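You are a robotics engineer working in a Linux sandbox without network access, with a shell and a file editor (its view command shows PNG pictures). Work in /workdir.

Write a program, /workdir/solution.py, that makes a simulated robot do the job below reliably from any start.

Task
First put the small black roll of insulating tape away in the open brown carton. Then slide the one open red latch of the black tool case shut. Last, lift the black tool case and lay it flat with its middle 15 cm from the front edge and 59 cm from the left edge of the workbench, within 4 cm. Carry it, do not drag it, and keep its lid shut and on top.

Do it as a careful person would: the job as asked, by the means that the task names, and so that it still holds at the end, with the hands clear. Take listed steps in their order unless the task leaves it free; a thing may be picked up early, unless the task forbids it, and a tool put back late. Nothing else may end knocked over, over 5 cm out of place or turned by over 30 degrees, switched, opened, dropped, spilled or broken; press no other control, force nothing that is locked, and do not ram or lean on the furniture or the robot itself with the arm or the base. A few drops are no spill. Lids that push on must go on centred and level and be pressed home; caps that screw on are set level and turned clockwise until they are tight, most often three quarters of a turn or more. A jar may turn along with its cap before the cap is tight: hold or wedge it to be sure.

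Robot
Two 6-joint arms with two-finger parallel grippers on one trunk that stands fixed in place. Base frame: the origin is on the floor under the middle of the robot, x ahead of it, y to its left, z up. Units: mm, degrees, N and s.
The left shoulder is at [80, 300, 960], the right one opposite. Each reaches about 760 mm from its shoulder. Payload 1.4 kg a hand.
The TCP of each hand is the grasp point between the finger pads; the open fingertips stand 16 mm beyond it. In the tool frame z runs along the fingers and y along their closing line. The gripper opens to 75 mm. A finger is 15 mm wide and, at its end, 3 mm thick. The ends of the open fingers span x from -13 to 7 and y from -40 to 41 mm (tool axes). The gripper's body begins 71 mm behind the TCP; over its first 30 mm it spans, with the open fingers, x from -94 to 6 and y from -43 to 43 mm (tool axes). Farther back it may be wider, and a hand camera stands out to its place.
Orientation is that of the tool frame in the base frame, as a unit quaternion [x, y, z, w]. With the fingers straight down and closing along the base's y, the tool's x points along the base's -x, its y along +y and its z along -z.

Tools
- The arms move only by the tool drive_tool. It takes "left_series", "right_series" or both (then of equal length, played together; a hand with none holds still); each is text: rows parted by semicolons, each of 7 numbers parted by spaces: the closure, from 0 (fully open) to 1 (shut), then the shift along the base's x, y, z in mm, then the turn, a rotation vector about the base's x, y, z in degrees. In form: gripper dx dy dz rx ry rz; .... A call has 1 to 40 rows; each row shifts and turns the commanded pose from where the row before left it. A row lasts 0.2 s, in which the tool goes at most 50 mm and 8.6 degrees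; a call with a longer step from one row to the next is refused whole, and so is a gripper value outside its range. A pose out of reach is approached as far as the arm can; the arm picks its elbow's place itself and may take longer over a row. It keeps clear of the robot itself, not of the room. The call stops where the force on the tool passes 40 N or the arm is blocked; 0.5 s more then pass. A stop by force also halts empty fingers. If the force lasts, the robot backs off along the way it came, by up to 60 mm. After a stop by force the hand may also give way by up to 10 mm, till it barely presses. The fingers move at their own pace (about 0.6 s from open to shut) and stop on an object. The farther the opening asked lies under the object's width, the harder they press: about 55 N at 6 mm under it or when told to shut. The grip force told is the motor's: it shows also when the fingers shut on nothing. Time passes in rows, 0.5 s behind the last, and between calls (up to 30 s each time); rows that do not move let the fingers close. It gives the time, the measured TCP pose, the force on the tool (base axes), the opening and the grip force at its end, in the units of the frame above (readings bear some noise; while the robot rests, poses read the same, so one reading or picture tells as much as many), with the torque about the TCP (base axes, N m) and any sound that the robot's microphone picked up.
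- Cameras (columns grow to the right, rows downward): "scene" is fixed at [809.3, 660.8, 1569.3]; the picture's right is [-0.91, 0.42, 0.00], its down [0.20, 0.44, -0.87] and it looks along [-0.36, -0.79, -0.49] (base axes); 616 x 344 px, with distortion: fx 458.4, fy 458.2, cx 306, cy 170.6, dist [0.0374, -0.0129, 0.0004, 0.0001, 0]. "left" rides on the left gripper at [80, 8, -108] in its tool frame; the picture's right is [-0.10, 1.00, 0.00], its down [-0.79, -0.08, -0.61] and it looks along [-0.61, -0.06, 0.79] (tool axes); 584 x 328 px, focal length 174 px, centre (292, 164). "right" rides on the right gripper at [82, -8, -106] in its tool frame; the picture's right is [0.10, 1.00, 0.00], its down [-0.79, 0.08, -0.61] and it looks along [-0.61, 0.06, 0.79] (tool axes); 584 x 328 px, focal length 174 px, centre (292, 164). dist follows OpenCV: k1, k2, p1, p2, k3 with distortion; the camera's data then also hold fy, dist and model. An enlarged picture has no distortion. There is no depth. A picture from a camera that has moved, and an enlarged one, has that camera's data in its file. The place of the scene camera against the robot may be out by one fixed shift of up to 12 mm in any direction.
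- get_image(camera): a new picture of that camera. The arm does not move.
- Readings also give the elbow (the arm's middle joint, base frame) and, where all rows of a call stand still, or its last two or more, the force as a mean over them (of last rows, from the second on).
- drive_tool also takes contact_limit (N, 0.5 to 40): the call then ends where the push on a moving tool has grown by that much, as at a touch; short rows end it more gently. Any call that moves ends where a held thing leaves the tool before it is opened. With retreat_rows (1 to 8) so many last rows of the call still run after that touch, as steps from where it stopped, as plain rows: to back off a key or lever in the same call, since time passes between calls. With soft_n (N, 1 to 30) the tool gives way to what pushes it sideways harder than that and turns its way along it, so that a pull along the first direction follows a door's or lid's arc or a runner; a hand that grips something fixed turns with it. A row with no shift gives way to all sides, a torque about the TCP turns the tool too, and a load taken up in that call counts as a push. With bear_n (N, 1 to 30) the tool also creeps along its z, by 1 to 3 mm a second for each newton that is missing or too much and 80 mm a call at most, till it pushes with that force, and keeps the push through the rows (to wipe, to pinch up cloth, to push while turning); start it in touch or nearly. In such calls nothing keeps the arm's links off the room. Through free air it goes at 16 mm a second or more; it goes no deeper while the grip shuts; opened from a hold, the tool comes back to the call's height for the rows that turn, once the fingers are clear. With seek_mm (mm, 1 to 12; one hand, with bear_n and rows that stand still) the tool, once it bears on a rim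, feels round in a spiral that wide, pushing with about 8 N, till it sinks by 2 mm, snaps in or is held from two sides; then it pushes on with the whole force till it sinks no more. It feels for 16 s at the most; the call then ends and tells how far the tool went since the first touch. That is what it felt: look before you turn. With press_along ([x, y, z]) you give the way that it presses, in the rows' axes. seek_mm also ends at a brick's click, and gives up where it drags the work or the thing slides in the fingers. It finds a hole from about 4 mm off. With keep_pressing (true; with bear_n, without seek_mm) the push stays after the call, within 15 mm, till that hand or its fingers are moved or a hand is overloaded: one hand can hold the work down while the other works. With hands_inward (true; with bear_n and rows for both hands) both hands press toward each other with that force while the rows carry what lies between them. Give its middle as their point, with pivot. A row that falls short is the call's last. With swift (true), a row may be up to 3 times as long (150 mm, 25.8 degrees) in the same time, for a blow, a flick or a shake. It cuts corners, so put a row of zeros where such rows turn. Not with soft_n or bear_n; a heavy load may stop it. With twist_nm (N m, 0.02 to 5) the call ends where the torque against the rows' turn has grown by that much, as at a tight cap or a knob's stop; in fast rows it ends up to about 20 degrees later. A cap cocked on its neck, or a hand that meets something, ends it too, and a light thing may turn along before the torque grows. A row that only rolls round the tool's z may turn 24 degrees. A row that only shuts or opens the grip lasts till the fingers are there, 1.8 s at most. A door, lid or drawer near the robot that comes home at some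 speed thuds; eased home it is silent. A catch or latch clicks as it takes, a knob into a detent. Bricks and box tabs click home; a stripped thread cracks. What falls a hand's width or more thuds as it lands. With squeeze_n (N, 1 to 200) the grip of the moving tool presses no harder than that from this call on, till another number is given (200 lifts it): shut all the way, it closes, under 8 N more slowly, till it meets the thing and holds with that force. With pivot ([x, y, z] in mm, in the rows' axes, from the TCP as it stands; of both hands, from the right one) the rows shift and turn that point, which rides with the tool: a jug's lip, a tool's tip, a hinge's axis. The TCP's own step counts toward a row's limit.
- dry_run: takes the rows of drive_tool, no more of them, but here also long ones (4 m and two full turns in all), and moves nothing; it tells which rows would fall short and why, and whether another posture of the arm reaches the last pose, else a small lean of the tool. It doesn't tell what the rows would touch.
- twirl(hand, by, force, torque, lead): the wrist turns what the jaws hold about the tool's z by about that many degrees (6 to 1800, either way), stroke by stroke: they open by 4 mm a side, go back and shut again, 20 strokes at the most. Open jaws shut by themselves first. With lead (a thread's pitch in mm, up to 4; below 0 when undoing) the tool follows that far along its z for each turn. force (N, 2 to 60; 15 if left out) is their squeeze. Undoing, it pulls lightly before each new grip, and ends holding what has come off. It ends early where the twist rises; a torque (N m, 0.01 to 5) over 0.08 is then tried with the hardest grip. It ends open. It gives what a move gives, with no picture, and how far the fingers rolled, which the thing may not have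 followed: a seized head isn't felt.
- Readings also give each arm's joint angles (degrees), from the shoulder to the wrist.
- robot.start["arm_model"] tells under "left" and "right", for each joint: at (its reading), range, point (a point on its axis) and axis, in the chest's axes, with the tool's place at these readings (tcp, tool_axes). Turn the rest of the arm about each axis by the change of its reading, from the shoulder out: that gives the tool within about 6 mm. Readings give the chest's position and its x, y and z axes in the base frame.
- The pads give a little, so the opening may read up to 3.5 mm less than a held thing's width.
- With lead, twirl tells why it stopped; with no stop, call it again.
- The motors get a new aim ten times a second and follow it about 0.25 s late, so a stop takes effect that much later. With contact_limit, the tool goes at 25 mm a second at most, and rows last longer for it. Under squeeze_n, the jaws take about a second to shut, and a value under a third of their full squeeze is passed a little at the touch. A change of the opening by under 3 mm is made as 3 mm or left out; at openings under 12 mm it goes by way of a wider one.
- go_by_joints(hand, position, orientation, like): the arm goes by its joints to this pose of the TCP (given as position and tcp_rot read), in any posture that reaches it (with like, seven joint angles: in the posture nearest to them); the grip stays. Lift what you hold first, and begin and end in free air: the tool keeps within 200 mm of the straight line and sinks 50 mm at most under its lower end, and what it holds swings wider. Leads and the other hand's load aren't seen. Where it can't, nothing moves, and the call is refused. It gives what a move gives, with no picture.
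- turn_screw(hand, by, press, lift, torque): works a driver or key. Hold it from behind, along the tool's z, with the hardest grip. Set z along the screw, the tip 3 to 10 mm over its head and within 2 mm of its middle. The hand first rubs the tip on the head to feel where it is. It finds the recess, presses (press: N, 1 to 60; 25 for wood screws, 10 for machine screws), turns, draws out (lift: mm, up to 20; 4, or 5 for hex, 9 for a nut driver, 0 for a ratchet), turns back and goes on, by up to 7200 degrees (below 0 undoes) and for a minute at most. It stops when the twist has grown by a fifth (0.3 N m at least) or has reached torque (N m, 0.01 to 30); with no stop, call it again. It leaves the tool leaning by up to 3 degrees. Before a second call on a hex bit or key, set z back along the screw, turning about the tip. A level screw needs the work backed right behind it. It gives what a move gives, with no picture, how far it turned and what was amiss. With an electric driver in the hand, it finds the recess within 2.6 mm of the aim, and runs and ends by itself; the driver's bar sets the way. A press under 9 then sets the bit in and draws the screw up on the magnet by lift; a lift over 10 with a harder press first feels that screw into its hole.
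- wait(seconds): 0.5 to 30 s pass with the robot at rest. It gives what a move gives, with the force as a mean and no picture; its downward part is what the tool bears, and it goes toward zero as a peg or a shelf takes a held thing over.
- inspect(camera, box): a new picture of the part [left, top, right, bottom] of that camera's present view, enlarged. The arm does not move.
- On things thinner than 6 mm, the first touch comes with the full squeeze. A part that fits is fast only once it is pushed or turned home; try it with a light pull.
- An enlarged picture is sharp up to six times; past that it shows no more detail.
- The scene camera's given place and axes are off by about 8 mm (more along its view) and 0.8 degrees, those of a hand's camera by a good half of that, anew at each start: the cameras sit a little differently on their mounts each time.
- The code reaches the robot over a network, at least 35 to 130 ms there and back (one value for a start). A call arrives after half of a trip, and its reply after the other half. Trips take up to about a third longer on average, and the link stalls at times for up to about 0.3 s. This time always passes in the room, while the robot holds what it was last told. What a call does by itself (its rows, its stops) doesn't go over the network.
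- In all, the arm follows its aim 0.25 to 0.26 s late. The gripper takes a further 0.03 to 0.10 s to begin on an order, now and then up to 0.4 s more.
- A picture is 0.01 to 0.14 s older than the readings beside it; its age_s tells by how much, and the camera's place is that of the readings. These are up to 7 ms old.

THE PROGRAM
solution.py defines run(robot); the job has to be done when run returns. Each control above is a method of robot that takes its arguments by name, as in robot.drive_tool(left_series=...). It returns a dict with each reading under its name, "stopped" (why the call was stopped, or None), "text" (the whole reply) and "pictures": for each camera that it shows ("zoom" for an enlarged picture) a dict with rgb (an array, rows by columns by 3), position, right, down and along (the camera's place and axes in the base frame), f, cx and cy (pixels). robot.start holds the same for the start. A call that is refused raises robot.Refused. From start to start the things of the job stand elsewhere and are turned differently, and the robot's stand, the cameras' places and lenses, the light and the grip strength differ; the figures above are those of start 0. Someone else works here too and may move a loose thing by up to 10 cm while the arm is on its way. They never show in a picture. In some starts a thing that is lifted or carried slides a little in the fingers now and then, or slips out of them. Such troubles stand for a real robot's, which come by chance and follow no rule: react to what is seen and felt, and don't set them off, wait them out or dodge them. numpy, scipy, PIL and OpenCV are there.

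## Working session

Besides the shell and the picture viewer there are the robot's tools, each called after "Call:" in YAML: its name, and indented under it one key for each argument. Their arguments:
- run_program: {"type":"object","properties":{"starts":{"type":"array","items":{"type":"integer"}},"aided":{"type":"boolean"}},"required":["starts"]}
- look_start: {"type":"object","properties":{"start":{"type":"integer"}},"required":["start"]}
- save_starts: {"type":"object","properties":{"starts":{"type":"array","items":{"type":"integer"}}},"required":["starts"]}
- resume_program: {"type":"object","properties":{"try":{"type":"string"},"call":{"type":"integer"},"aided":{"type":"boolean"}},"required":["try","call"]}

Start 0 reads:
clock: 0.0
left_position: [394.1, 301.2, 888.5]
left_tcp_rot: [0.003, 1.0, 0.003, -0.005]
left_ft_force: [-0.4, 0.2, -0.1]
left_wrist_torque: [0.0, 0.02, -0.01]
left_gripper_width: 75.0
left_grasp_force: 0.0
left_joint angles: [0.0, 26.5, 0.0, 92.9, 61.3, 90.4, -0.3]
left_elbow: [198.2, 299.8, 1196.1]
right_position: [305.0, -298.5, 884.1]
right_tcp_rot: [-0.004, 1.0, 0.002, 0.0]
right_ft_force: [0.5, 0.0, 1.0]
right_wrist_torque: [-0.03, 0.04, 0.01]
right_gripper_width: 75.0
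right_grasp_force: 0.0
right_joint angles: [0.3, 7.9, 0.0, 118.4, 53.7, 89.8, -0.3]
right_elbow: [117.0, -300.0, 1221.0]
chest position: [-0.0, 0.0, 960.1]
chest axes: [[1.0, 0.0, 0.0], [0.0, 1.0, 0.0], [0.0, 0.0, 1.0]]
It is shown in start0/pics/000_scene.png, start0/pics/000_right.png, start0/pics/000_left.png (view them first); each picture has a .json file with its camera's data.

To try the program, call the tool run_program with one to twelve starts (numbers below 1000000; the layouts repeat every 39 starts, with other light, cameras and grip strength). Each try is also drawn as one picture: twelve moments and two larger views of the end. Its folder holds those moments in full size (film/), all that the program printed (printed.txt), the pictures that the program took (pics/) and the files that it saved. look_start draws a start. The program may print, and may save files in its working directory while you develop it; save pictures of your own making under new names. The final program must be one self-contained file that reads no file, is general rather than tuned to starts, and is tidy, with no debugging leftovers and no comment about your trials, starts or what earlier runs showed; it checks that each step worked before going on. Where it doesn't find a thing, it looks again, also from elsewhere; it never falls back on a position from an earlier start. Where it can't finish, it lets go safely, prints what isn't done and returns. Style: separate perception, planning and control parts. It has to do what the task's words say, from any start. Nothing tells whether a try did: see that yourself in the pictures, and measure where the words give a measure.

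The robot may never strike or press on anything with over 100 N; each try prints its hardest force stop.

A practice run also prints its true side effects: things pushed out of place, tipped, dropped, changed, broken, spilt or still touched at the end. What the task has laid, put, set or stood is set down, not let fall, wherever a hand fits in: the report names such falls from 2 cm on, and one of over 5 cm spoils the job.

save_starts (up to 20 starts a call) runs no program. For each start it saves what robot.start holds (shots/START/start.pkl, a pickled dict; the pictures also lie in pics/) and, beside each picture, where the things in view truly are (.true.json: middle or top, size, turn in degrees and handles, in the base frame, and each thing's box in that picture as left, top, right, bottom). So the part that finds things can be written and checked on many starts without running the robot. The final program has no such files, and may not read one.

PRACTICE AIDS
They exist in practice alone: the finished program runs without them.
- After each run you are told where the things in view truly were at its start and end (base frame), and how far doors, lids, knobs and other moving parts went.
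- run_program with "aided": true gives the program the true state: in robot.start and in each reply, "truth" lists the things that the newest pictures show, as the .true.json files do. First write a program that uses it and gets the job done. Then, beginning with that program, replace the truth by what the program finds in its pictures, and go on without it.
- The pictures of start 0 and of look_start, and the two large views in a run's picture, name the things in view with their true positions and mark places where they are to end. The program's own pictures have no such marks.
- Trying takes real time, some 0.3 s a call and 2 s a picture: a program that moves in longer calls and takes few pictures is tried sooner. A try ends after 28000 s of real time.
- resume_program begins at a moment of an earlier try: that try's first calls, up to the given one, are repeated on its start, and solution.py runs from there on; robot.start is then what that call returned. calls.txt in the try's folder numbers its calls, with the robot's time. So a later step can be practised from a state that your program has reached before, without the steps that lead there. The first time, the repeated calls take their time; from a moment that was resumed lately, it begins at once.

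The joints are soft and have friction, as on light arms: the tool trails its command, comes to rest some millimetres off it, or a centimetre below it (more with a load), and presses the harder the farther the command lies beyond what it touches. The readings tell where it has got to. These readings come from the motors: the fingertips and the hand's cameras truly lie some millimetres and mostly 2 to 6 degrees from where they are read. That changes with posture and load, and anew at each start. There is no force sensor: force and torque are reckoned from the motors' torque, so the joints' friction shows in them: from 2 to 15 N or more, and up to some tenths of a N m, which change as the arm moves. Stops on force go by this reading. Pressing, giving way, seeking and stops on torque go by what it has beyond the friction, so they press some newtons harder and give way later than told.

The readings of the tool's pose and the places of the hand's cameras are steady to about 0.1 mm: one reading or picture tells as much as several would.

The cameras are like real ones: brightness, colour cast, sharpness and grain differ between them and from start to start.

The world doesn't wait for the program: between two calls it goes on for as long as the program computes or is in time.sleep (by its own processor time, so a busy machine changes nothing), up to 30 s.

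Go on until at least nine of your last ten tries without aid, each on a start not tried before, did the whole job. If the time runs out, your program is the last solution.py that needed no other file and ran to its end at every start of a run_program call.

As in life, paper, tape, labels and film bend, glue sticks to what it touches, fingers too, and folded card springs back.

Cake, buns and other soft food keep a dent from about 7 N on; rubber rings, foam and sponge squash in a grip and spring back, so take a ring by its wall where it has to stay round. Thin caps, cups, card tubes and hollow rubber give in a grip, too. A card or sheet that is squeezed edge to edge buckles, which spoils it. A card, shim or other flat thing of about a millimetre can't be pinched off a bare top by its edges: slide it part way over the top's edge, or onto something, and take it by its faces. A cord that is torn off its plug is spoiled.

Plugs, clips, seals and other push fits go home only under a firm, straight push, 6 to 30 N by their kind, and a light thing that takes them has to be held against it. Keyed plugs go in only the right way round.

```bash
cd /workdir; ls -laR . | head -50; cat start0/pics/*.json; nproc; free -g; python3 -c "import cv2, scipy, numpy, sys; print(cv2.__version__, scipy.__version__, numpy.__version__, sys.version)"; pip list 2>/dev/null
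```

```text
.:
total 16
drwxr-xr-x  4 agent agent 4096 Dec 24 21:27 .
drwxr-xr-x 22 root  root  4096 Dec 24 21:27 ..
drwxr-xr-x  2 agent agent 4096 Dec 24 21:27 pics
drwxr-xr-x  3 agent agent 4096 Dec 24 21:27 start0

./pics:
total 8
drwxr-xr-x 2 agent agent 4096 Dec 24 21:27 .
drwxr-xr-x 4 agent agent 4096 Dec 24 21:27 ..

./start0:
total 12
drwxr-xr-x 3 agent agent 4096 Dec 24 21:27 .
drwxr-xr-x 4 agent agent 4096 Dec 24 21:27 ..
drwxr-xr-x 2 agent agent 4096 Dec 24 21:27 pics

./start0/pics:
total 896
drwxr-xr-x 2 agent agent   4096 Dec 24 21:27 .
drwxr-xr-x 3 agent agent   4096 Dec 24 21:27 ..
-rw-r--r-- 1 agent agent    194 Jan  1  1970 000_left.json
-rw-r--r-- 1 agent agent 250913 Jan  1  1970 000_left.png
-rw-r--r-- 1 agent agent    196 Jan  1  1970 000_right.json
-rw-r--r-- 1 agent agent 298514 Jan  1  1970 000_right.png
-rw-r--r-- 1 agent agent    274 Jan  1  1970 000_scene.json
-rw-r--r-- 1 agent agent 340214 Jan  1  1970 000_scene.png
{"position": [314.8, 308.5, 997.5], "right": [0.1057, 0.9944, 0.006], "down": [0.7922, -0.0879, 0.6038], "along": [0.601, -0.0591, -0.7971], "f": 174.4, "cx": 292.0, "cy": 164.0, "age_s": 0.086}{"position": [224.3, -308.1, 991.0], "right": [-0.1044, 0.9945, 0.0036], "down": [0.7862, 0.0802, 0.6128], "along": [0.6091, 0.0669, -0.7903], "f": 174.4, "cx": 292.0, "cy": 164.0, "age_s": 0.068}{"position": [809.3, 660.8, 1569.3], "right": [-0.9086, 0.4177, 0.0], "down": [0.2039, 0.4436, -0.8727], "along": [-0.3645, -0.7929, -0.4883], "f": 458.4, "cx": 306.0, "cy": 170.6, "fy": 458.2, "dist": [0.0374, -0.0129, 0.0004, 0.0001, 0], "model": "radial", "age_s": 0.093}2
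               total        used        free      shared  buff/cache   available
Mem:               3           0           3           0           0           3
Swap:              0           0           0
4.12.0 1.16.1 2.3.5 3.13.15 (main, Aug  5 2026, 12:25:43) [GCC 15.3.0]
```

View /workdir/start0/pics/000_scene.png

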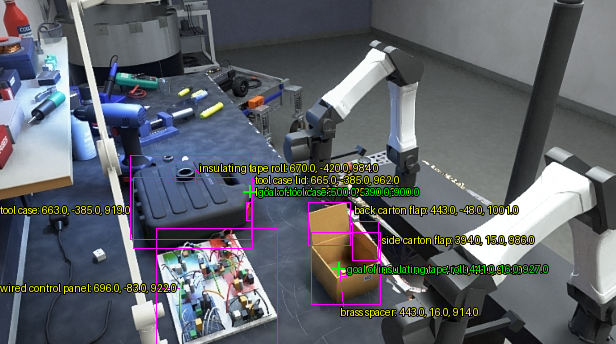

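View /workdir/start0/pics/000_left.png

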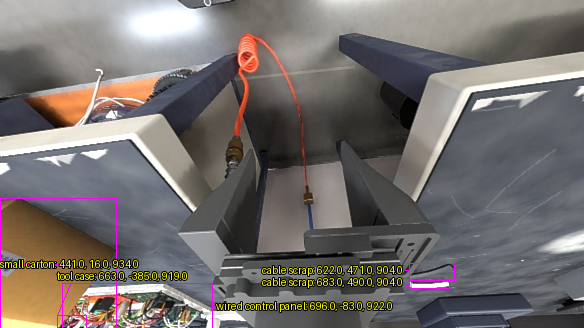

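View /workdir/start0/pics/000_right.png

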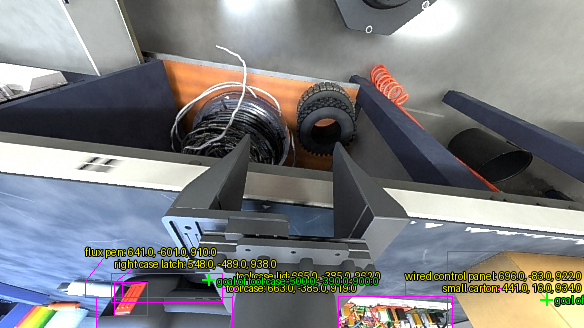

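Call:
save_starts:
  starts: [0,1,2,3,4,5,6,7,8,9,10,11,12,13,14,15,16,17,18,19]

```text
shots/0: start.pkl, pics/000_scene.true.json, pics/000_right.true.json, pics/000_left.true.json
shots/1: start.pkl, pics/000_scene.true.json, pics/000_right.true.json, pics/000_left.true.json
shots/2: start.pkl, pics/000_scene.true.json, pics/000_right.true.json, pics/000_left.true.json
shots/3: start.pkl, pics/000_scene.true.json, pics/000_right.true.json, pics/000_left.true.json
shots/4: start.pkl, pics/000_scene.true.json, pics/000_right.true.json, pics/000_left.true.json
shots/5: start.pkl, pics/000_scene.true.json, pics/000_right.true.json, pics/000_left.true.json
shots/6: start.pkl, pics/000_scene.true.json, pics/000_right.true.json, pics/000_left.true.json
shots/7: start.pkl, pics/000_scene.true.json, pics/000_right.true.json, pics/000_left.true.json
shots/8: start.pkl, pics/000_scene.true.json, pics/000_right.true.json, pics/000_left.true.json
shots/9: start.pkl, pics/000_scene.true.json, pics/000_right.true.json, pics/000_left.true.json
shots/10: start.pkl, pics/000_scene.true.json, pics/000_right.true.json, pics/000_left.true.json
shots/11: start.pkl, pics/000_scene.true.json, pics/000_right.true.json, pics/000_left.true.json
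shots/12: start.pkl, pics/000_scene.true.json, pics/000_right.true.json, pics/000_left.true.json
shots/13: start.pkl, pics/000_scene.true.json, pics/000_right.true.json, pics/000_left.true.json
shots/14: start.pkl, pics/000_scene.true.json, pics/000_right.true.json, pics/000_left.true.json
shots/15: start.pkl, pics/000_scene.true.json, pics/000_right.true.json, pics/000_left.true.json
shots/16: start.pkl, pics/000_scene.true.json, pics/000_right.true.json, pics/000_left.true.json
shots/17: start.pkl, pics/000_scene.true.json, pics/000_right.true.json, pics/000_left.true.json
shots/18: start.pkl, pics/000_scene.true.json, pics/000_right.true.json, pics/000_left.true.json
shots/19: start.pkl, pics/000_scene.true.json, pics/000_right.true.json, pics/000_left.true.json
```

Call:
look_start:
  start: 1

```text
clock: 0.0
left_position: [305.3, 297.7, 1033.3]
left_tcp_rot: [0.005, 1.0, -0.004, 0.001]
left_ft_force: [-0.9, -0.1, 0.9]
left_wrist_torque: [-0.01, -0.04, 0.04]
left_gripper_width: 74.9
left_grasp_force: 0.0
left_joint angles: [0.3, 4.8, 0.0, 87.5, 87.7, 89.6, -0.3]
left_elbow: [101.9, 300.1, 1223.3]
right_position: [236.8, -462.9, 1034.7]
right_tcp_rot: [0.003, 1.0, -0.004, 0.0]
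right_ft_force: [-0.7, -0.9, 0.0]
right_wrist_torque: [0.0, 0.02, -0.04]
right_gripper_width: 74.9
right_grasp_force: 0.0
right_joint angles: [-36.2, 1.4, 0.0, 90.7, 87.6, 90.4, -36.0]
right_elbow: [81.0, -315.9, 1223.9]
chest position: [-0.1, -0.0, 960.0]
chest axes: [[1.0, 0.0, 0.0], [0.0, 1.0, 0.0], [0.0, 0.0, 1.0]]
pictures: runs/002_start1/pics/000_scene.png, runs/002_start1/pics/000_right.png, runs/002_start1/pics/000_left.png
```

```bash
cd /workdir; ls -R shots/0; for c in scene left right; do python3 -m json.tool --compact shots/0/pics/000_$c.true.json; echo; done; python3 -c "
import pickle
s=pickle.load(open('shots/0/start.pkl','rb'))
for k,v in s.items():
    if k=='pictures':
        for c,p in v.items(): print(c,{a:(b if a!='rgb' else b.shape) for a,b in p.items()})
    else: print(k,':',v)
"
```

```text
shots/0:
pics
start.pkl

shots/0/pics:
000_left.json
000_left.png
000_left.true.json
000_right.json
000_right.png
000_right.true.json
000_scene.json
000_scene.png
000_scene.true.json
{"time_s":0.0,"things":[{"name":"insulating tape roll","centre":[670.0,-420.0,984.0],"size":[48.0,48.0,16.0],"yaw":-90.0,"tilt":0,"foot_top_z":[976.0,992.0],"box":[175,167,195,181]},{"name":"small carton","centre":[441.0,16.0,934.0],"size":[100.0,110.0,68.0],"yaw":-178.0,"tilt":0,"foot_top_z":[900.0,968.0],"box":[311,232,380,304]},{"name":"left case latch","centre":[561.0,-258.0,938.0],"handles":[[558.0,-256.0,938.0]],"moves":"slides","axis":[0.5,0.86,0.0],"now":26.0,"shut_open":[0.0,26.0],"box":[246,202,251,220]},{"name":"tool case","centre":[663.0,-385.0,919.0],"size":[300.0,279.0,38.0],"yaw":-90.0,"tilt":0,"foot_top_z":[900.0,938.0],"handles":[[534.0,-385.0,938.0]],"box":[133,177,252,248]},{"name":"workbench top","top":[680.0,-660.0,900.0],"size":[1680.0,640.0],"yaw":-90.0},{"name":"cable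 scrap","centre":[622.0,471.0,904.0],"size":[62.0,18.0,10.0],"yaw":-50.0,"tilt":0,"foot_top_z":[899.0,909.0]},{"name":"brass spacer","centre":[443.0,16.0,914.0],"size":[14.0,14.0,20.0],"yaw":-158.0,"tilt":0,"foot_top_z":[904.0,924.0],"box":[340,269,346,276]},{"name":"side carton flap","centre":[394.0,15.0,986.0],"moves":"turns","axis":[-0.03,1.0,0.0],"pivot":[392.0,14.0,967.0],"now":0.0,"shut_open":[-130.0,80.0],"box":[352,221,378,260]},{"name":"back carton flap","centre":[443.0,-48.0,1001.0],"moves":"turns","axis":[-1.0,-0.03,0.0],"pivot":[443.0,-38.0,967.0],"now":-0.0,"shut_open":[-100.0,104.0],"box":[308,202,350,245]},{"name":"right case latch","centre":[548.0,-489.0,938.0],"handles":[[545.0,-491.0,938.0]],"moves":"slides","axis":[0.5,-0.86,0.0],"now":0.0,"shut_open":[0.0,26.0]},{"name":"cable scrap","centre":[683.0,490.0,904.0],"size":[62.0,18.0,10.0],"yaw":-90.0,"tilt":0,"foot_top_z":[899.0,909.0]},{"name":"tool case lid","centre":[665.0,-385.0,962.0],"handles":[[534.0,-385.0,944.0]],"moves":"turns","axis":[0.0,1.0,0.0],"pivot":[798.0,-385.0,938.0],"now":-0.0,"shut_open":[0.0,175.0],"box":[130,155,251,239]},{"name":"wired control panel","centre":[696.0,-83.0,922.0],"size":[280.0,180.0,44.0],"yaw":-90.0,"tilt":0,"foot_top_z":[900.0,944.0],"box":[156,228,277,346]},{"name":"flux pen","centre":[641.0,-601.0,910.0],"size":[21.0,24.0,77.0],"yaw":138.0,"tilt":90,"foot_top_z":[900.0,921.0]}]}

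{"time_s":0.0,"things":[{"name":"insulating tape roll","centre":[670.0,-420.0,984.0],"size":[48.0,48.0,16.0],"yaw":-90.0,"tilt":0,"foot_top_z":[976.0,992.0]},{"name":"small carton","centre":[441.0,16.0,934.0],"size":[100.0,110.0,68.0],"yaw":-178.0,"tilt":0,"foot_top_z":[900.0,968.0],"box":[0,198,116,328]},{"name":"left case latch","centre":[561.0,-258.0,938.0],"handles":[[558.0,-256.0,938.0]],"moves":"slides","axis":[0.5,0.86,0.0],"now":26.0,"shut_open":[0.0,26.0]},{"name":"tool case","centre":[663.0,-385.0,919.0],"size":[300.0,279.0,38.0],"yaw":-90.0,"tilt":0,"foot_top_z":[900.0,938.0],"handles":[[534.0,-385.0,938.0]],"box":[57,315,86,328]},{"name":"workbench top","top":[680.0,-660.0,900.0],"size":[1680.0,640.0],"yaw":-90.0},{"name":"cable scrap","centre":[622.0,471.0,904.0],"size":[62.0,18.0,10.0],"yaw":-50.0,"tilt":0,"foot_top_z":[899.0,909.0],"box":[409,263,454,280]},{"name":"brass spacer","centre":[443.0,16.0,914.0],"size":[14.0,14.0,20.0],"yaw":-158.0,"tilt":0,"foot_top_z":[904.0,924.0]},{"name":"side carton flap","centre":[394.0,15.0,986.0],"moves":"turns","axis":[-0.03,1.0,0.0],"pivot":[392.0,14.0,967.0],"now":0.0,"shut_open":[-130.0,80.0]},{"name":"back carton flap","centre":[443.0,-48.0,1001.0],"moves":"turns","axis":[-1.0,-0.03,0.0],"pivot":[443.0,-38.0,967.0],"now":-0.0,"shut_open":[-100.0,104.0]},{"name":"right case latch","centre":[548.0,-489.0,938.0],"handles":[[545.0,-491.0,938.0]],"moves":"slides","axis":[0.5,-0.86,0.0],"now":0.0,"shut_open":[0.0,26.0]},{"name":"cable scrap","centre":[683.0,490.0,904.0],"size":[62.0,18.0,10.0],"yaw":-90.0,"tilt":0,"foot_top_z":[899.0,909.0],"box":[409,280,449,288]},{"name":"tool case lid","centre":[665.0,-385.0,962.0],"handles":[[534.0,-385.0,944.0]],"moves":"turns","axis":[0.0,1.0,0.0],"pivot":[798.0,-385.0,938.0],"now":-0.0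,"shut_open":[0.0,175.0]},{"name":"wired control panel","centre":[696.0,-83.0,922.0],"size":[280.0,180.0,44.0],"yaw":-90.0,"tilt":0,"foot_top_z":[900.0,944.0],"box":[62,283,212,328]},{"name":"flux pen","centre":[641.0,-601.0,910.0],"size":[21.0,24.0,77.0],"yaw":138.0,"tilt":90,"foot_top_z":[900.0,921.0]}]}

{"time_s":0.0,"things":[{"name":"insulating tape roll","centre":[670.0,-420.0,984.0],"size":[48.0,48.0,16.0],"yaw":-90.0,"tilt":0,"foot_top_z":[976.0,992.0]},{"name":"small carton","centre":[441.0,16.0,934.0],"size":[100.0,110.0,68.0],"yaw":-178.0,"tilt":0,"foot_top_z":[900.0,968.0],"box":[447,251,584,328]},{"name":"left case latch","centre":[561.0,-258.0,938.0],"handles":[[558.0,-256.0,938.0]],"moves":"slides","axis":[0.5,0.86,0.0],"now":26.0,"shut_open":[0.0,26.0]},{"name":"tool case","centre":[663.0,-385.0,919.0],"size":[300.0,279.0,38.0],"yaw":-90.0,"tilt":0,"foot_top_z":[900.0,938.0],"handles":[[534.0,-385.0,938.0]],"box":[111,273,222,302]},{"name":"workbench top","top":[680.0,-660.0,900.0],"size":[1680.0,640.0],"yaw":-90.0},{"name":"cable scrap","centre":[622.0,471.0,904.0],"size":[62.0,18.0,10.0],"yaw":-50.0,"tilt":0,"foot_top_z":[899.0,909.0]},{"name":"brass spacer","centre":[443.0,16.0,914.0],"size":[14.0,14.0,20.0],"yaw":-158.0,"tilt":0,"foot_top_z":[904.0,924.0]},{"name":"side carton flap","centre":[394.0,15.0,986.0],"moves":"turns","axis":[-0.03,1.0,0.0],"pivot":[392.0,14.0,967.0],"now":0.0,"shut_open":[-130.0,80.0]},{"name":"back carton flap","centre":[443.0,-48.0,1001.0],"moves":"turns","axis":[-1.0,-0.03,0.0],"pivot":[443.0,-38.0,967.0],"now":-0.0,"shut_open":[-100.0,104.0]},{"name":"right case latch","centre":[548.0,-489.0,938.0],"handles":[[545.0,-491.0,938.0]],"moves":"slides","axis":[0.5,-0.86,0.0],"now":0.0,"shut_open":[0.0,26.0],"box":[114,282,147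,315]},{"name":"cable scrap","centre":[683.0,490.0,904.0],"size":[62.0,18.0,10.0],"yaw":-90.0,"tilt":0,"foot_top_z":[899.0,909.0]},{"name":"tool case lid","centre":[665.0,-385.0,962.0],"handles":[[534.0,-385.0,944.0]],"moves":"turns","axis":[0.0,1.0,0.0],"pivot":[798.0,-385.0,938.0],"now":-0.0,"shut_open":[0.0,175.0],"box":[96,297,232,328]},{"name":"wired control panel","centre":[696.0,-83.0,922.0],"size":[280.0,180.0,44.0],"yaw":-90.0,"tilt":0,"foot_top_z":[900.0,944.0],"box":[338,296,452,328]},{"name":"flux pen","centre":[641.0,-601.0,910.0],"size":[21.0,24.0,77.0],"yaw":138.0,"tilt":90,"foot_top_z":[900.0,921.0],"box":[85,281,122,297]}]}

stopped : None
text : clock: 0.0
left_position: [394.1, 301.2, 888.5]
left_tcp_rot: [0.003, 1.0, 0.003, -0.005]
left_ft_force: [-0.4, 0.2, -0.1]
left_wrist_torque: [0.0, 0.02, -0.01]
left_gripper_width: 75.0
left_grasp_force: 0.0
left_joint angles: [0.0, 26.5, 0.0, 92.9, 61.3, 90.4, -0.3]
left_elbow: [198.2, 299.8, 1196.1]
right_position: [305.0, -298.5, 884.1]
right_tcp_rot: [-0.004, 1.0, 0.002, 0.0]
right_ft_force: [0.5, 0.0, 1.0]
right_wrist_torque: [-0.03, 0.04, 0.01]
right_gripper_width: 75.0
right_grasp_force: 0.0
right_joint angles: [0.3, 7.9, 0.0, 118.4, 53.7, 89.8, -0.3]
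right_elbow: [117.0, -300.0, 1221.0]
chest position: [-0.0, 0.0, 960.1]
chest axes: [[1.0, 0.0, 0.0], [0.0, 1.0, 0.0], [0.0, 0.0, 1.0]]
clock : 0.0
left_position : [394.1, 301.2, 888.5]
left_tcp_rot : [0.003, 1.0, 0.003, -0.005]
left_ft_force : [-0.4, 0.2, -0.1]
left_wrist_torque : [0.0, 0.02, -0.01]
left_gripper_width : 75.0
left_grasp_force : 0.0
left_joint angles : [0.0, 26.5, 0.0, 92.9, 61.3, 90.4, -0.3]
left_elbow : [198.2, 299.8, 1196.1]
right_position : [305.0, -298.5, 884.1]
right_tcp_rot : [-0.004, 1.0, 0.002, 0.0]
right_ft_force : [0.5, 0.0, 1.0]
right_wrist_torque : [-0.03, 0.04, 0.01]
right_gripper_width : 75.0
right_grasp_force : 0.0
right_joint angles : [0.3, 7.9, 0.0, 118.4, 53.7, 89.8, -0.3]
right_elbow : [117.0, -300.0, 1221.0]
chest position : [-0.0, 0.0, 960.1]
chest axes : [[1.0, 0.0, 0.0], [0.0, 1.0, 0.0], [0.0, 0.0, 1.0]]
scene {'position': array([ 809.3,  660.8, 1569.3]), 'right': array([-0.9086,  0.4177,  0.    ]), 'down': array([ 0.2039,  0.4436, -0.8727]), 'along': array([-0.3645, -0.7929, -0.4883]), 'f': 458.4, 'cx': 306.0, 'cy': 170.6, 'fy': 458.2, 'dist': array([ 0.0374, -0.0129,  0.0004,  0.0001,  0.    ]), 'model': 'radial', 'age_s': 0.093, 'rgb': (344, 616, 3)}
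right {'position': array([ 224.3, -308.1,  991. ]), 'right': array([-0.1044,  0.9945,  0.0036]), 'down': array([0.7862, 0.0802, 0.6128]), 'along': array([ 0.6091,  0.0669, -0.7903]), 'f': 174.4, 'cx': 292.0, 'cy': 164.0, 'age_s': 0.068, 'rgb': (328, 584, 3)}
left {'position': array([314.8, 308.5, 997.5]), 'right': array([0.1057, 0.9944, 0.006 ]), 'down': array([ 0.7922, -0.0879,  0.6038]), 'along': array([ 0.601 , -0.0591, -0.7971]), 'f': 174.4, 'cx': 292.0, 'cy': 164.0, 'age_s': 0.086, 'rgb': (328, 584, 3)}
arm_model : {'left': {'at': [0.05, 26.5, 0.0, 92.86, 61.26, 90.39, -0.3], 'range': [[-148.0, 173.0], [-88.0, 118.0], [0.0, 0.0], [2.0, 175.0], [-88.0, 88.0], [2.0, 178.0], [-118.0, 118.0]], 'point': [[60.0, 300.0, -40.9], [80.0, 300.0, 0.0], [80.0, 300.0, 0.0], [197.8, 299.9, 236.3], [440.7, 299.7, 168.4], [479.4, 299.7, 94.0], [439.6, 299.9, 59.1]], 'axis': [[0.0, 0.0, -1.0], [0.0008, 1.0, 0.0], [0.0, 0.0, 0.0], [0.0008, 1.0, 0.0], [0.0008, 1.0, 0.0], [0.9999, -0.0008, -0.0109], [0.0109, -0.0067, 0.9999]], 'slides': [False, False, False, False, False, False, False], 'tcp': [394.1, 301.1, -71.4], 'tool_axes': [[-0.9999, 0.0061, 0.0109], [0.0061, 1.0, 0.0067], [-0.0109, 0.0067, -0.9999]]}, 'right': {'at': [0.26, 7.95, 0.0, 118.43, 53.65, 89.81, -0.27], 'range': [[-148.0, 173.0], [-88.0, 118.0], [0.0, 0.0], [2.0, 175.0], [-88.0, 88.0], [2.0, 178.0], [-118.0, 118.0]], 'point': [[60.0, -300.0, -40.9], [80.0, -299.9, 0.0], [80.0, -299.9, 0.0], [116.5, -299.7, 261.5], [349.4, -298.6, 164.5], [388.8, -298.5, 90.4], [349.3, -298.6, 55.2]], 'axis': [[0.0, 0.0, 1.0], [-0.0046, 1.0, 0.0], [0.0, 0.0, 0.0], [-0.0046, 1.0, 0.0], [-0.0046, 1.0, 0.0], [-1.0, -0.0046, 0.0005], [-0.0005, 0.0033, -1.0]], 'slides': [False, False, False, False, False, False, False], 'tcp': [305.2, -298.5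, -75.8], 'tool_axes': [[-1.0, -0.0093, 0.0005], [-0.0093, 1.0, 0.0033], [-0.0005, 0.0033, -1.0]]}}
```

View /workdir/runs/002_start1/pics/000_scene.png

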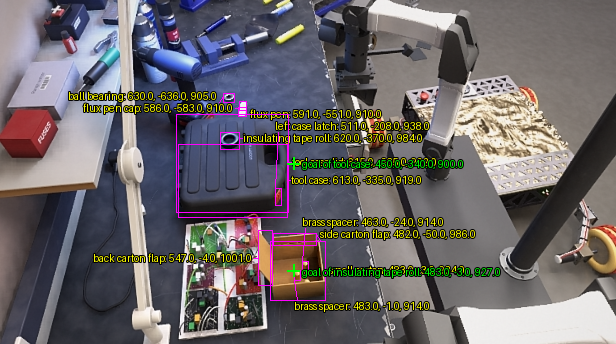

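Call:
save_starts:
  starts: [20,21,22,23,24,25,26,27,28,29,30,31,32,33,34,35,36,37,38,39]

```text
shots/20: start.pkl, pics/000_scene.true.json, pics/000_right.true.json, pics/000_left.true.json
shots/21: start.pkl, pics/000_scene.true.json, pics/000_right.true.json, pics/000_left.true.json
shots/22: start.pkl, pics/000_scene.true.json, pics/000_right.true.json, pics/000_left.true.json
shots/23: start.pkl, pics/000_scene.true.json, pics/000_right.true.json, pics/000_left.true.json
shots/24: start.pkl, pics/000_scene.true.json, pics/000_right.true.json, pics/000_left.true.json
shots/25: start.pkl, pics/000_scene.true.json, pics/000_right.true.json, pics/000_left.true.json
shots/26: start.pkl, pics/000_scene.true.json, pics/000_right.true.json, pics/000_left.true.json
shots/27: start.pkl, pics/000_scene.true.json, pics/000_right.true.json, pics/000_left.true.json
shots/28: start.pkl, pics/000_scene.true.json, pics/000_right.true.json, pics/000_left.true.json
shots/29: start.pkl, pics/000_scene.true.json, pics/000_right.true.json, pics/000_left.true.json
shots/30: start.pkl, pics/000_scene.true.json, pics/000_right.true.json, pics/000_left.true.json
shots/31: start.pkl, pics/000_scene.true.json, pics/000_right.true.json, pics/000_left.true.json
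shots/32: start.pkl, pics/000_scene.true.json, pics/000_right.true.json, pics/000_left.true.json
shots/33: start.pkl, pics/000_scene.true.json, pics/000_right.true.json, pics/000_left.true.json
shots/34: start.pkl, pics/000_scene.true.json, pics/000_right.true.json, pics/000_left.true.json
shots/35: start.pkl, pics/000_scene.true.json, pics/000_right.true.json, pics/000_left.true.json
shots/36: start.pkl, pics/000_scene.true.json, pics/000_right.true.json, pics/000_left.true.json
shots/37: start.pkl, pics/000_scene.true.json, pics/000_right.true.json, pics/000_left.true.json
shots/38: start.pkl, pics/000_scene.true.json, pics/000_right.true.json, pics/000_left.true.json
shots/39: start.pkl, pics/000_scene.true.json, pics/000_right.true.json, pics/000_left.true.json
```

```bash
cd /workdir; cat > tab.py <<'E'
import json,pickle,numpy as np
for s in range(40):
    T={}
    for c in ['scene','left','right']:
        for t in json.load(open(f'shots/{s}/pics/000_{c}.true.json'))['things']:
            T.setdefault(t['name'],t)
    st=pickle.load(open(f'shots/{s}/start.pkl','rb'))
    g=lambda n,k: T[n][k] if n in T else None
    print(s,'bench',g('workbench top','top'),g('workbench top','yaw'),'case',g('tool case','centre'),g('tool case','yaw'),'tape',g('insulating tape roll','centre'),'cart',g('small carton','centre'),g('small carton','yaw'),'L',g('left case latch','now'),'R',g('right case latch','now'),'pan',g('wired control panel','centre'),g('wired control panel','yaw'))
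    print('     cam',st['pictures']['scene']['position'],st['pictures']['scene']['along'],st['pictures']['scene']['f'],st['pictures']['scene']['rgb'].shape,'L',st['left_position'],'R',st['right_position'], st['chest position'])
E
python3 tab.py
```

```text
0 bench [680.0, -660.0, 900.0] -90.0 case [663.0, -385.0, 919.0] -90.0 tape [670.0, -420.0, 984.0] cart [441.0, 16.0, 934.0] -178.0 L 26.0 R 0.0 pan [696.0, -83.0, 922.0] -90.0
     cam [ 809.3  660.8 1569.3] [-0.3645 -0.7929 -0.4883] 458.4 (344, 616, 3) L [394.1, 301.2, 888.5] R [305.0, -298.5, 884.1] [-0.0, 0.0, 960.1]
1 bench [630.0, -610.0, 900.0] -90.0 case [613.0, -335.0, 919.0] -90.0 tape [620.0, -370.0, 984.0] cart [483.0, -3.0, 934.0] -91.0 L 26.0 R 0.0 pan None None
     cam [ 504.   484.4 1837. ] [-0.0763 -0.6466 -0.759 ] 458.4 (344, 616, 3) L [305.3, 297.7, 1033.3] R [236.8, -462.9, 1034.7] [-0.1, -0.0, 960.0]
2 bench [630.0, -660.0, 900.0] -90.0 case [613.0, -385.0, 919.0] -90.0 tape [620.0, -420.0, 984.0] cart [470.0, -119.0, 934.0] -12.0 L 26.0 R 0.0 pan None None
     cam [ 561.3  560.2 1768.5] [-0.1206 -0.7511 -0.6491] 458.4 (344, 616, 3) L [307.3, 301.2, 1032.9] R [237.0, -464.1, 1034.4] [0.1, -0.1, 960.2]
3 bench [680.0, -660.0, 900.0] -90.0 case [663.0, -385.0, 919.0] -90.0 tape [670.0, -420.0, 984.0] cart [509.0, 30.0, 934.0] -35.0 L 26.0 R 0.0 pan [696.0, -83.0, 922.0] -90.0
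     cam [ 641.6  679.8 2108.7] [-0.1204 -0.6236 -0.7724] 458.4 (344, 616, 3) L [396.4, 300.8, 885.6] R [306.8, -300.0, 884.4] [0.3, 0.2, 959.9]
4 bench [630.0, -710.0, 900.0] -90.0 case [613.0, -435.0, 919.0] -90.0 tape [620.0, -470.0, 984.0] cart [412.0, -157.0, 934.0] -38.0 L 26.0 R 0.0 pan None None
     cam [ 761.   474.7 1809.9] [-0.3136 -0.6783 -0.6645] 458.4 (344, 616, 3) L [302.9, 300.0, 1032.3] R [237.0, -464.1, 1034.4] [0.0, 0.0, 959.9]
5 bench [630.0, -660.0, 900.0] -90.0 case [613.0, -385.0, 919.0] -90.0 tape [620.0, -420.0, 984.0] cart [441.0, -30.0, 934.0] -24.0 L 26.0 R 0.0 pan None None
     cam [  75.5 -546.2 1852. ] [ 0.36    0.3444 -0.867 ] 411.5 (344, 616, 3) L [306.4, 298.1, 1033.8] R [235.4, -460.2, 1033.9] [-0.0, 0.1, 960.1]
6 bench [730.0, -610.0, 900.0] -90.0 case [713.0, -335.0, 919.0] -90.0 tape [720.0, -370.0, 984.0] cart [466.0, 30.0, 934.0] -138.0 L 26.0 R 0.0 pan None None
     cam [ 434.2  493.7 1833.9] [-0.0034 -0.6398 -0.7685] 458.4 (344, 616, 3) L [399.5, 301.0, 885.3] R [306.5, -300.3, 884.2] [-0.0, -0.2, 959.9]
7 bench [630.0, -710.0, 900.0] -90.0 case [613.0, -435.0, 919.0] -90.0 tape [620.0, -470.0, 984.0] cart [366.0, -192.0, 934.0] 30.0 L 26.0 R 0.0 pan None None
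     cam [ 344.2  442.9 1896. ] [ 0.011  -0.6762 -0.7366] 458.4 (344, 616, 3) L [303.8, 299.5, 1032.9] R [236.6, -462.7, 1034.6] [0.1, 0.0, 960.0]
8 bench [680.0, -610.0, 900.0] -90.0 case [663.0, -335.0, 919.0] -90.0 tape [670.0, -370.0, 984.0] cart [520.0, 48.0, 934.0] 101.0 L 26.0 R 0.0 pan [696.0, -33.0, 922.0] -90.0
     cam [ 610.7  455.3 1834.3] [-0.1499 -0.5982 -0.7872] 458.4 (344, 616, 3) L [398.8, 298.3, 887.1] R [303.1, -300.4, 884.5] [-0.1, 0.1, 960.0]
9 bench [630.0, -660.0, 900.0] -90.0 case [613.0, -385.0, 919.0] -90.0 tape [620.0, -420.0, 984.0] cart [430.0, -42.0, 934.0] 30.0 L 26.0 R 0.0 pan None None
     cam [ -34.  -408.5 1857.1] [ 0.4342  0.2589 -0.8628] 458.4 (344, 616, 3) L [307.7, 300.1, 1032.2] R [236.5, -464.4, 1034.7] [-0.1, 0.0, 960.0]
10 bench [680.0, -660.0, 900.0] -90.0 case [663.0, -385.0, 919.0] -90.0 tape [670.0, -420.0, 984.0] cart [512.0, -15.0, 934.0] 77.0 L 26.0 R 0.0 pan [696.0, -83.0, 922.0] -90.0
     cam [-138.8 -898.1 1872.3] [ 0.5282  0.5466 -0.6498] 458.4 (344, 616, 3) L [397.3, 302.8, 884.3] R [303.6, -300.0, 884.4] [-0.0, 0.1, 960.0]
11 bench [730.0, -610.0, 900.0] -90.0 case [713.0, -335.0, 919.0] -90.0 tape [720.0, -370.0, 984.0] cart [499.0, 78.0, 934.0] 108.0 L 26.0 R 0.0 pan None None
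     cam [ 227.   661.9 2089.3] [ 0.1619 -0.5586 -0.8135] 430.9 (344, 616, 3) L [397.3, 302.6, 885.0] R [306.4, -300.7, 884.6] [0.1, -0.0, 960.0]
12 bench [680.0, -710.0, 900.0] -90.0 case [663.0, -435.0, 919.0] -90.0 tape [670.0, -470.0, 984.0] cart [447.0, -114.0, 934.0] 64.0 L 26.0 R 0.0 pan [696.0, -133.0, 922.0] -90.0
     cam [  25.1 -650.8 1763.5] [ 0.49    0.4373 -0.7541] 458.4 (344, 616, 3) L [393.7, 297.5, 888.8] R [306.4, -300.4, 884.4] [0.1, -0.0, 960.2]
13 bench [730.0, -610.0, 900.0] -90.0 case [713.0, -335.0, 919.0] -90.0 tape [720.0, -370.0, 984.0] cart [460.0, 50.0, 934.0] -60.0 L 26.0 R 0.0 pan None None
     cam [ -16.2 -755.8 2066.3] [ 0.4013  0.4603 -0.7919] 458.4 (344, 616, 3) L [397.9, 299.5, 885.7] R [306.6, -302.8, 884.7] [0.0, 0.2, 960.0]
14 bench [680.0, -660.0, 900.0] -90.0 case [663.0, -385.0, 919.0] -90.0 tape [670.0, -420.0, 984.0] cart [519.0, -78.0, 934.0] -67.0 L 26.0 R 0.0 pan [696.0, -83.0, 922.0] -90.0
     cam [ 555.9  606.6 1702.5] [-0.1094 -0.7876 -0.6063] 458.4 (344, 616, 3) L [396.9, 302.7, 885.1] R [307.4, -300.3, 884.4] [-0.1, 0.1, 960.1]
15 bench [680.0, -610.0, 900.0] -90.0 case [663.0, -335.0, 919.0] -90.0 tape [670.0, -370.0, 984.0] cart [435.0, 53.0, 934.0] 94.0 L 26.0 R 0.0 pan [696.0, -33.0, 922.0] -90.0
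     cam [  72.9 -642.9 1728.4] [ 0.4338  0.5325 -0.7268] 435.7 (344, 616, 3) L [398.6, 302.1, 885.0] R [303.0, -300.5, 884.4] [0.1, -0.1, 960.1]
16 bench [630.0, -660.0, 900.0] -90.0 case [613.0, -385.0, 919.0] -90.0 tape [620.0, -420.0, 984.0] cart [439.0, -25.0, 934.0] 78.0 L 26.0 R 0.0 pan None None
     cam [ 303.1  775.1 2040.1] [ 0.0668 -0.7123 -0.6987] 458.4 (344, 616, 3) L [306.0, 302.4, 1032.7] R [236.5, -463.0, 1034.5] [-0.1, -0.0, 959.9]
17 bench [630.0, -710.0, 900.0] -90.0 case [613.0, -435.0, 919.0] -90.0 tape [620.0, -470.0, 984.0] cart [458.0, -82.0, 934.0] 40.0 L 26.0 R 0.0 pan None None
     cam [ 726.1  485.4 1811.3] [-0.2801 -0.668  -0.6894] 458.4 (344, 616, 3) L [305.3, 302.7, 1033.1] R [238.3, -460.4, 1034.2] [0.1, 0.0, 960.0]
18 bench [730.0, -610.0, 900.0] -90.0 case [713.0, -335.0, 919.0] -90.0 tape [720.0, -370.0, 984.0] cart [461.0, 23.0, 934.0] 117.0 L 26.0 R 0.0 pan None None
     cam [ -64.5 -634.4 2110.1] [ 0.4235  0.361  -0.8309] 458.4 (344, 616, 3) L [396.8, 299.6, 885.3] R [305.9, -302.2, 884.6] [-0.0, 0.1, 960.0]
19 bench [680.0, -610.0, 900.0] -90.0 case [663.0, -335.0, 919.0] -90.0 tape [670.0, -370.0, 984.0] cart [471.0, -106.0, 934.0] -95.0 L 26.0 R 0.0 pan [696.0, -33.0, 922.0] -90.0
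     cam [ 149.6 -610.5 1773.7] [ 0.3783  0.4514 -0.8081] 458.4 (344, 616, 3) L [398.0, 303.1, 885.3] R [305.5, -300.1, 884.4] [0.1, -0.0, 959.9]
20 bench [680.0, -660.0, 900.0] -90.0 case [663.0, -385.0, 919.0] -90.0 tape [670.0, -420.0, 984.0] cart [476.0, -126.0, 934.0] -63.0 L 26.0 R 0.0 pan [696.0, -83.0, 922.0] -90.0
     cam [ 846.8 1282.1 2007.1] [-0.1954 -0.8378 -0.5098] 458.4 (344, 616, 3) L [395.4, 302.5, 888.8] R [307.0, -299.8, 884.6] [-0.1, 0.0, 960.1]
21 bench [730.0, -660.0, 900.0] -90.0 case [713.0, -385.0, 919.0] -90.0 tape [720.0, -420.0, 984.0] cart [447.0, -116.0, 934.0] 179.0 L 26.0 R 0.0 pan None None
     cam [ 257.1  949.8 1820.5] [ 0.1209 -0.7743 -0.6212] 458.4 (344, 616, 3) L [398.8, 300.1, 884.8] R [306.9, -299.9, 884.6] [0.1, -0.1, 959.8]
22 bench [680.0, -660.0, 900.0] -90.0 case [663.0, -385.0, 919.0] -90.0 tape [670.0, -420.0, 984.0] cart [505.0, -116.0, 934.0] 97.0 L 26.0 R 0.0 pan [696.0, -83.0, 922.0] -90.0
     cam [ 686.   478.3 1812.8] [-0.2008 -0.6837 -0.7016] 458.4 (344, 616, 3) L [398.0, 302.2, 886.0] R [308.3, -297.3, 885.0] [0.1, 0.1, 960.0]
23 bench [680.0, -660.0, 900.0] -90.0 case [663.0, -385.0, 919.0] -90.0 tape [670.0, -420.0, 984.0] cart [474.0, -69.0, 934.0] 106.0 L 26.0 R 0.0 pan [696.0, -83.0, 922.0] -90.0
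     cam [  77.7 -630.5 1755.2] [ 0.4543  0.4585 -0.7638] 458.4 (344, 616, 3) L [397.4, 302.9, 884.6] R [303.1, -300.1, 884.3] [0.1, -0.1, 959.9]
24 bench [680.0, -610.0, 900.0] -90.0 case [663.0, -335.0, 919.0] -90.0 tape [670.0, -370.0, 984.0] cart [454.0, 60.0, 934.0] -56.0 L 26.0 R 0.0 pan None None
     cam [ 877.1  365.7 1827.5] [-0.453  -0.4798 -0.7514] 458.4 (344, 616, 3) L [398.0, 301.1, 884.7] R [307.5, -300.5, 884.4] [0.2, -0.0, 960.0]
25 bench [680.0, -660.0, 900.0] -90.0 case [663.0, -385.0, 919.0] -90.0 tape [670.0, -420.0, 984.0] cart [483.0, -44.0, 934.0] 123.0 L 26.0 R 0.0 pan [696.0, -83.0, 922.0] -90.0
     cam [  28.5 -805.6 2074. ] [ 0.3815  0.4672 -0.7976] 458.4 (344, 616, 3) L [399.0, 301.3, 886.4] R [309.2, -298.3, 885.7] [-0.1, -0.0, 960.0]
26 bench [680.0, -610.0, 900.0] -90.0 case [663.0, -335.0, 919.0] -90.0 tape [670.0, -370.0, 984.0] cart [477.0, 57.0, 934.0] 102.0 L 26.0 R 0.0 pan [696.0, -33.0, 922.0] -90.0
     cam [  59.3 -473.8 1805.4] [ 0.4272  0.3894 -0.816 ] 436.6 (344, 616, 3) L [393.7, 299.2, 891.3] R [304.7, -299.7, 884.5] [-0.2, -0.0, 959.9]
27 bench [630.0, -710.0, 900.0] -90.0 case [613.0, -435.0, 919.0] -90.0 tape [620.0, -470.0, 984.0] cart [444.0, -12.0, 934.0] 101.0 L 26.0 R 0.0 pan None None
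     cam [ 646.7  610.9 1697.8] [-0.2643 -0.7519 -0.604 ] 458.4 (344, 616, 3) L [305.7, 298.3, 1033.1] R [236.4, -463.1, 1034.5] [-0.0, -0.0, 960.0]
28 bench [730.0, -610.0, 900.0] -90.0 case [713.0, -335.0, 919.0] -90.0 tape [720.0, -370.0, 984.0] cart [476.0, -100.0, 934.0] 40.0 L 26.0 R 0.0 pan None None
     cam [ 881.9  569.8 1680.1] [-0.3946 -0.7211 -0.5694] 458.4 (344, 616, 3) L [396.9, 298.8, 884.0] R [305.2, -299.4, 883.8] [-0.1, -0.0, 960.0]
29 bench [730.0, -610.0, 900.0] -90.0 case [713.0, -335.0, 919.0] -90.0 tape [720.0, -370.0, 984.0] cart [449.0, -27.0, 934.0] 174.0 L 26.0 R 0.0 pan None None
     cam [ 164.4 -848.1 2090.6] [ 0.278   0.5164 -0.8099] 458.4 (344, 616, 3) L [398.4, 303.0, 885.4] R [306.4, -300.1, 884.3] [-0.0, 0.0, 960.0]
30 bench [680.0, -660.0, 900.0] -90.0 case [663.0, -385.0, 919.0] -90.0 tape [670.0, -420.0, 984.0] cart [435.0, -19.0, 934.0] 119.0 L 26.0 R 0.0 pan [696.0, -83.0, 922.0] -90.0
     cam [ 695.2  656.9 1635. ] [-0.2901 -0.7877 -0.5435] 458.4 (344, 616, 3) L [398.2, 302.7, 885.3] R [307.1, -299.9, 884.5] [0.0, -0.1, 960.0]
31 bench [680.0, -610.0, 900.0] -90.0 case [663.0, -335.0, 919.0] -90.0 tape [670.0, -370.0, 984.0] cart [509.0, -9.0, 934.0] 163.0 L 26.0 R 0.0 pan [696.0, -33.0, 922.0] -90.0
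     cam [  33.9 -661.  1624.6] [ 0.5338  0.5416 -0.6495] 413.3 (344, 616, 3) L [398.8, 302.2, 885.1] R [304.2, -300.0, 884.2] [-0.1, 0.1, 960.0]
32 bench [680.0, -660.0, 900.0] -90.0 case [663.0, -385.0, 919.0] -90.0 tape [670.0, -420.0, 984.0] cart [394.0, -148.0, 934.0] 85.0 L 26.0 R 0.0 pan [696.0, -83.0, 922.0] -90.0
     cam [ 625.2  528.5 1804. ] [-0.191  -0.7208 -0.6663] 458.4 (344, 616, 3) L [398.1, 299.3, 884.5] R [303.8, -299.9, 884.2] [0.1, -0.1, 960.0]
33 bench [730.0, -610.0, 900.0] -90.0 case [713.0, -335.0, 919.0] -90.0 tape [720.0, -370.0, 984.0] cart [475.0, -68.0, 934.0] 67.0 L 26.0 R 0.0 pan None None
     cam [ 186.  -511.6 1860.8] [ 0.3277  0.339  -0.8819] 458.4 (344, 616, 3) L [397.3, 299.7, 885.3] R [306.6, -302.6, 884.5] [0.1, -0.1, 960.0]
34 bench [680.0, -660.0, 900.0] -90.0 case [663.0, -385.0, 919.0] -90.0 tape [670.0, -420.0, 984.0] cart [435.0, -149.0, 934.0] 113.0 L 26.0 R 0.0 pan [696.0, -83.0, 922.0] -90.0
     cam [ 424.8  596.3 1733.2] [-0.0186 -0.7933 -0.6086] 458.4 (344, 616, 3) L [397.1, 302.8, 885.3] R [305.7, -300.2, 884.5] [0.0, 0.1, 960.1]
35 bench [680.0, -660.0, 900.0] -90.0 case [663.0, -385.0, 919.0] -90.0 tape [670.0, -420.0, 984.0] cart [420.0, -92.0, 934.0] -152.0 L 26.0 R 0.0 pan [696.0, -83.0, 922.0] -90.0
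     cam [ 559.6  705.3 1596.9] [-0.1604 -0.8567 -0.4902] 458.4 (344, 616, 3) L [396.5, 302.7, 884.8] R [303.4, -300.7, 884.3] [-0.2, 0.0, 960.0]
36 bench [680.0, -660.0, 900.0] -90.0 case [663.0, -385.0, 919.0] -90.0 tape [670.0, -420.0, 984.0] cart [512.0, -78.0, 934.0] 126.0 L 26.0 R 0.0 pan [696.0, -83.0, 922.0] -90.0
     cam [ 298.8  679.2 1543.7] [ 0.1386 -0.8752 -0.4635] 458.4 (344, 616, 3) L [395.1, 303.4, 888.9] R [305.5, -300.1, 884.0] [-0.1, 0.1, 960.0]
37 bench [680.0, -660.0, 900.0] -90.0 case [663.0, -385.0, 919.0] -90.0 tape [670.0, -420.0, 984.0] cart [432.0, -164.0, 934.0] 175.0 L 26.0 R 0.0 pan [696.0, -83.0, 922.0] -90.0
     cam [ 168.9 -568.1 1871.8] [ 0.3187  0.3463 -0.8824] 458.4 (344, 616, 3) L [396.1, 303.1, 888.3] R [306.4, -299.3, 884.6] [0.1, -0.2, 960.0]
38 bench [730.0, -610.0, 900.0] -90.0 case [713.0, -335.0, 919.0] -90.0 tape [720.0, -370.0, 984.0] cart [474.0, 68.0, 934.0] 117.0 L 26.0 R 0.0 pan None None
     cam [  35.4 -807.8 2048.3] [ 0.3762  0.5047 -0.777 ] 458.4 (344, 616, 3) L [397.0, 301.7, 884.6] R [302.7, -302.7, 884.3] [-0.0, -0.1, 960.1]
39 bench [680.0, -660.0, 900.0] -90.0 case [663.0, -385.0, 919.0] -90.0 tape [670.0, -420.0, 984.0] cart [441.0, 16.0, 934.0] -178.0 L 26.0 R 0.0 pan [696.0, -83.0, 922.0] -90.0
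     cam [ 469.2  726.3 1550.6] [-0.088  -0.8836 -0.4598] 458.4 (344, 616, 3) L [394.2, 301.1, 888.6] R [305.3, -298.5, 884.3] [0.1, 0.0, 960.1]
```

```bash
cd /workdir; cat > mont.py <<'E'
import pickle,numpy as np,cv2,sys
for k in range(4):
    ims=[]
    for s in range(k*10,k*10+12):
        if s>39: ims.append(np.zeros((344,616,3),np.uint8)); continue
        st=pickle.load(open(f'shots/{s}/start.pkl','rb'))
        im=cv2.resize(st['pictures']['scene']['rgb'][...,::-1].copy(),(616,344))
        cv2.putText(im,str(s),(5,20),0,0.7,(0,255,255),2)
        ims.append(im)
    cv2.imwrite(f'pics/m{k}.png',np.vstack([np.hstack(ims[i*3:i*3+3]) for i in range(4)]))
E
python3 mont.py
```

```text
(no output)
```

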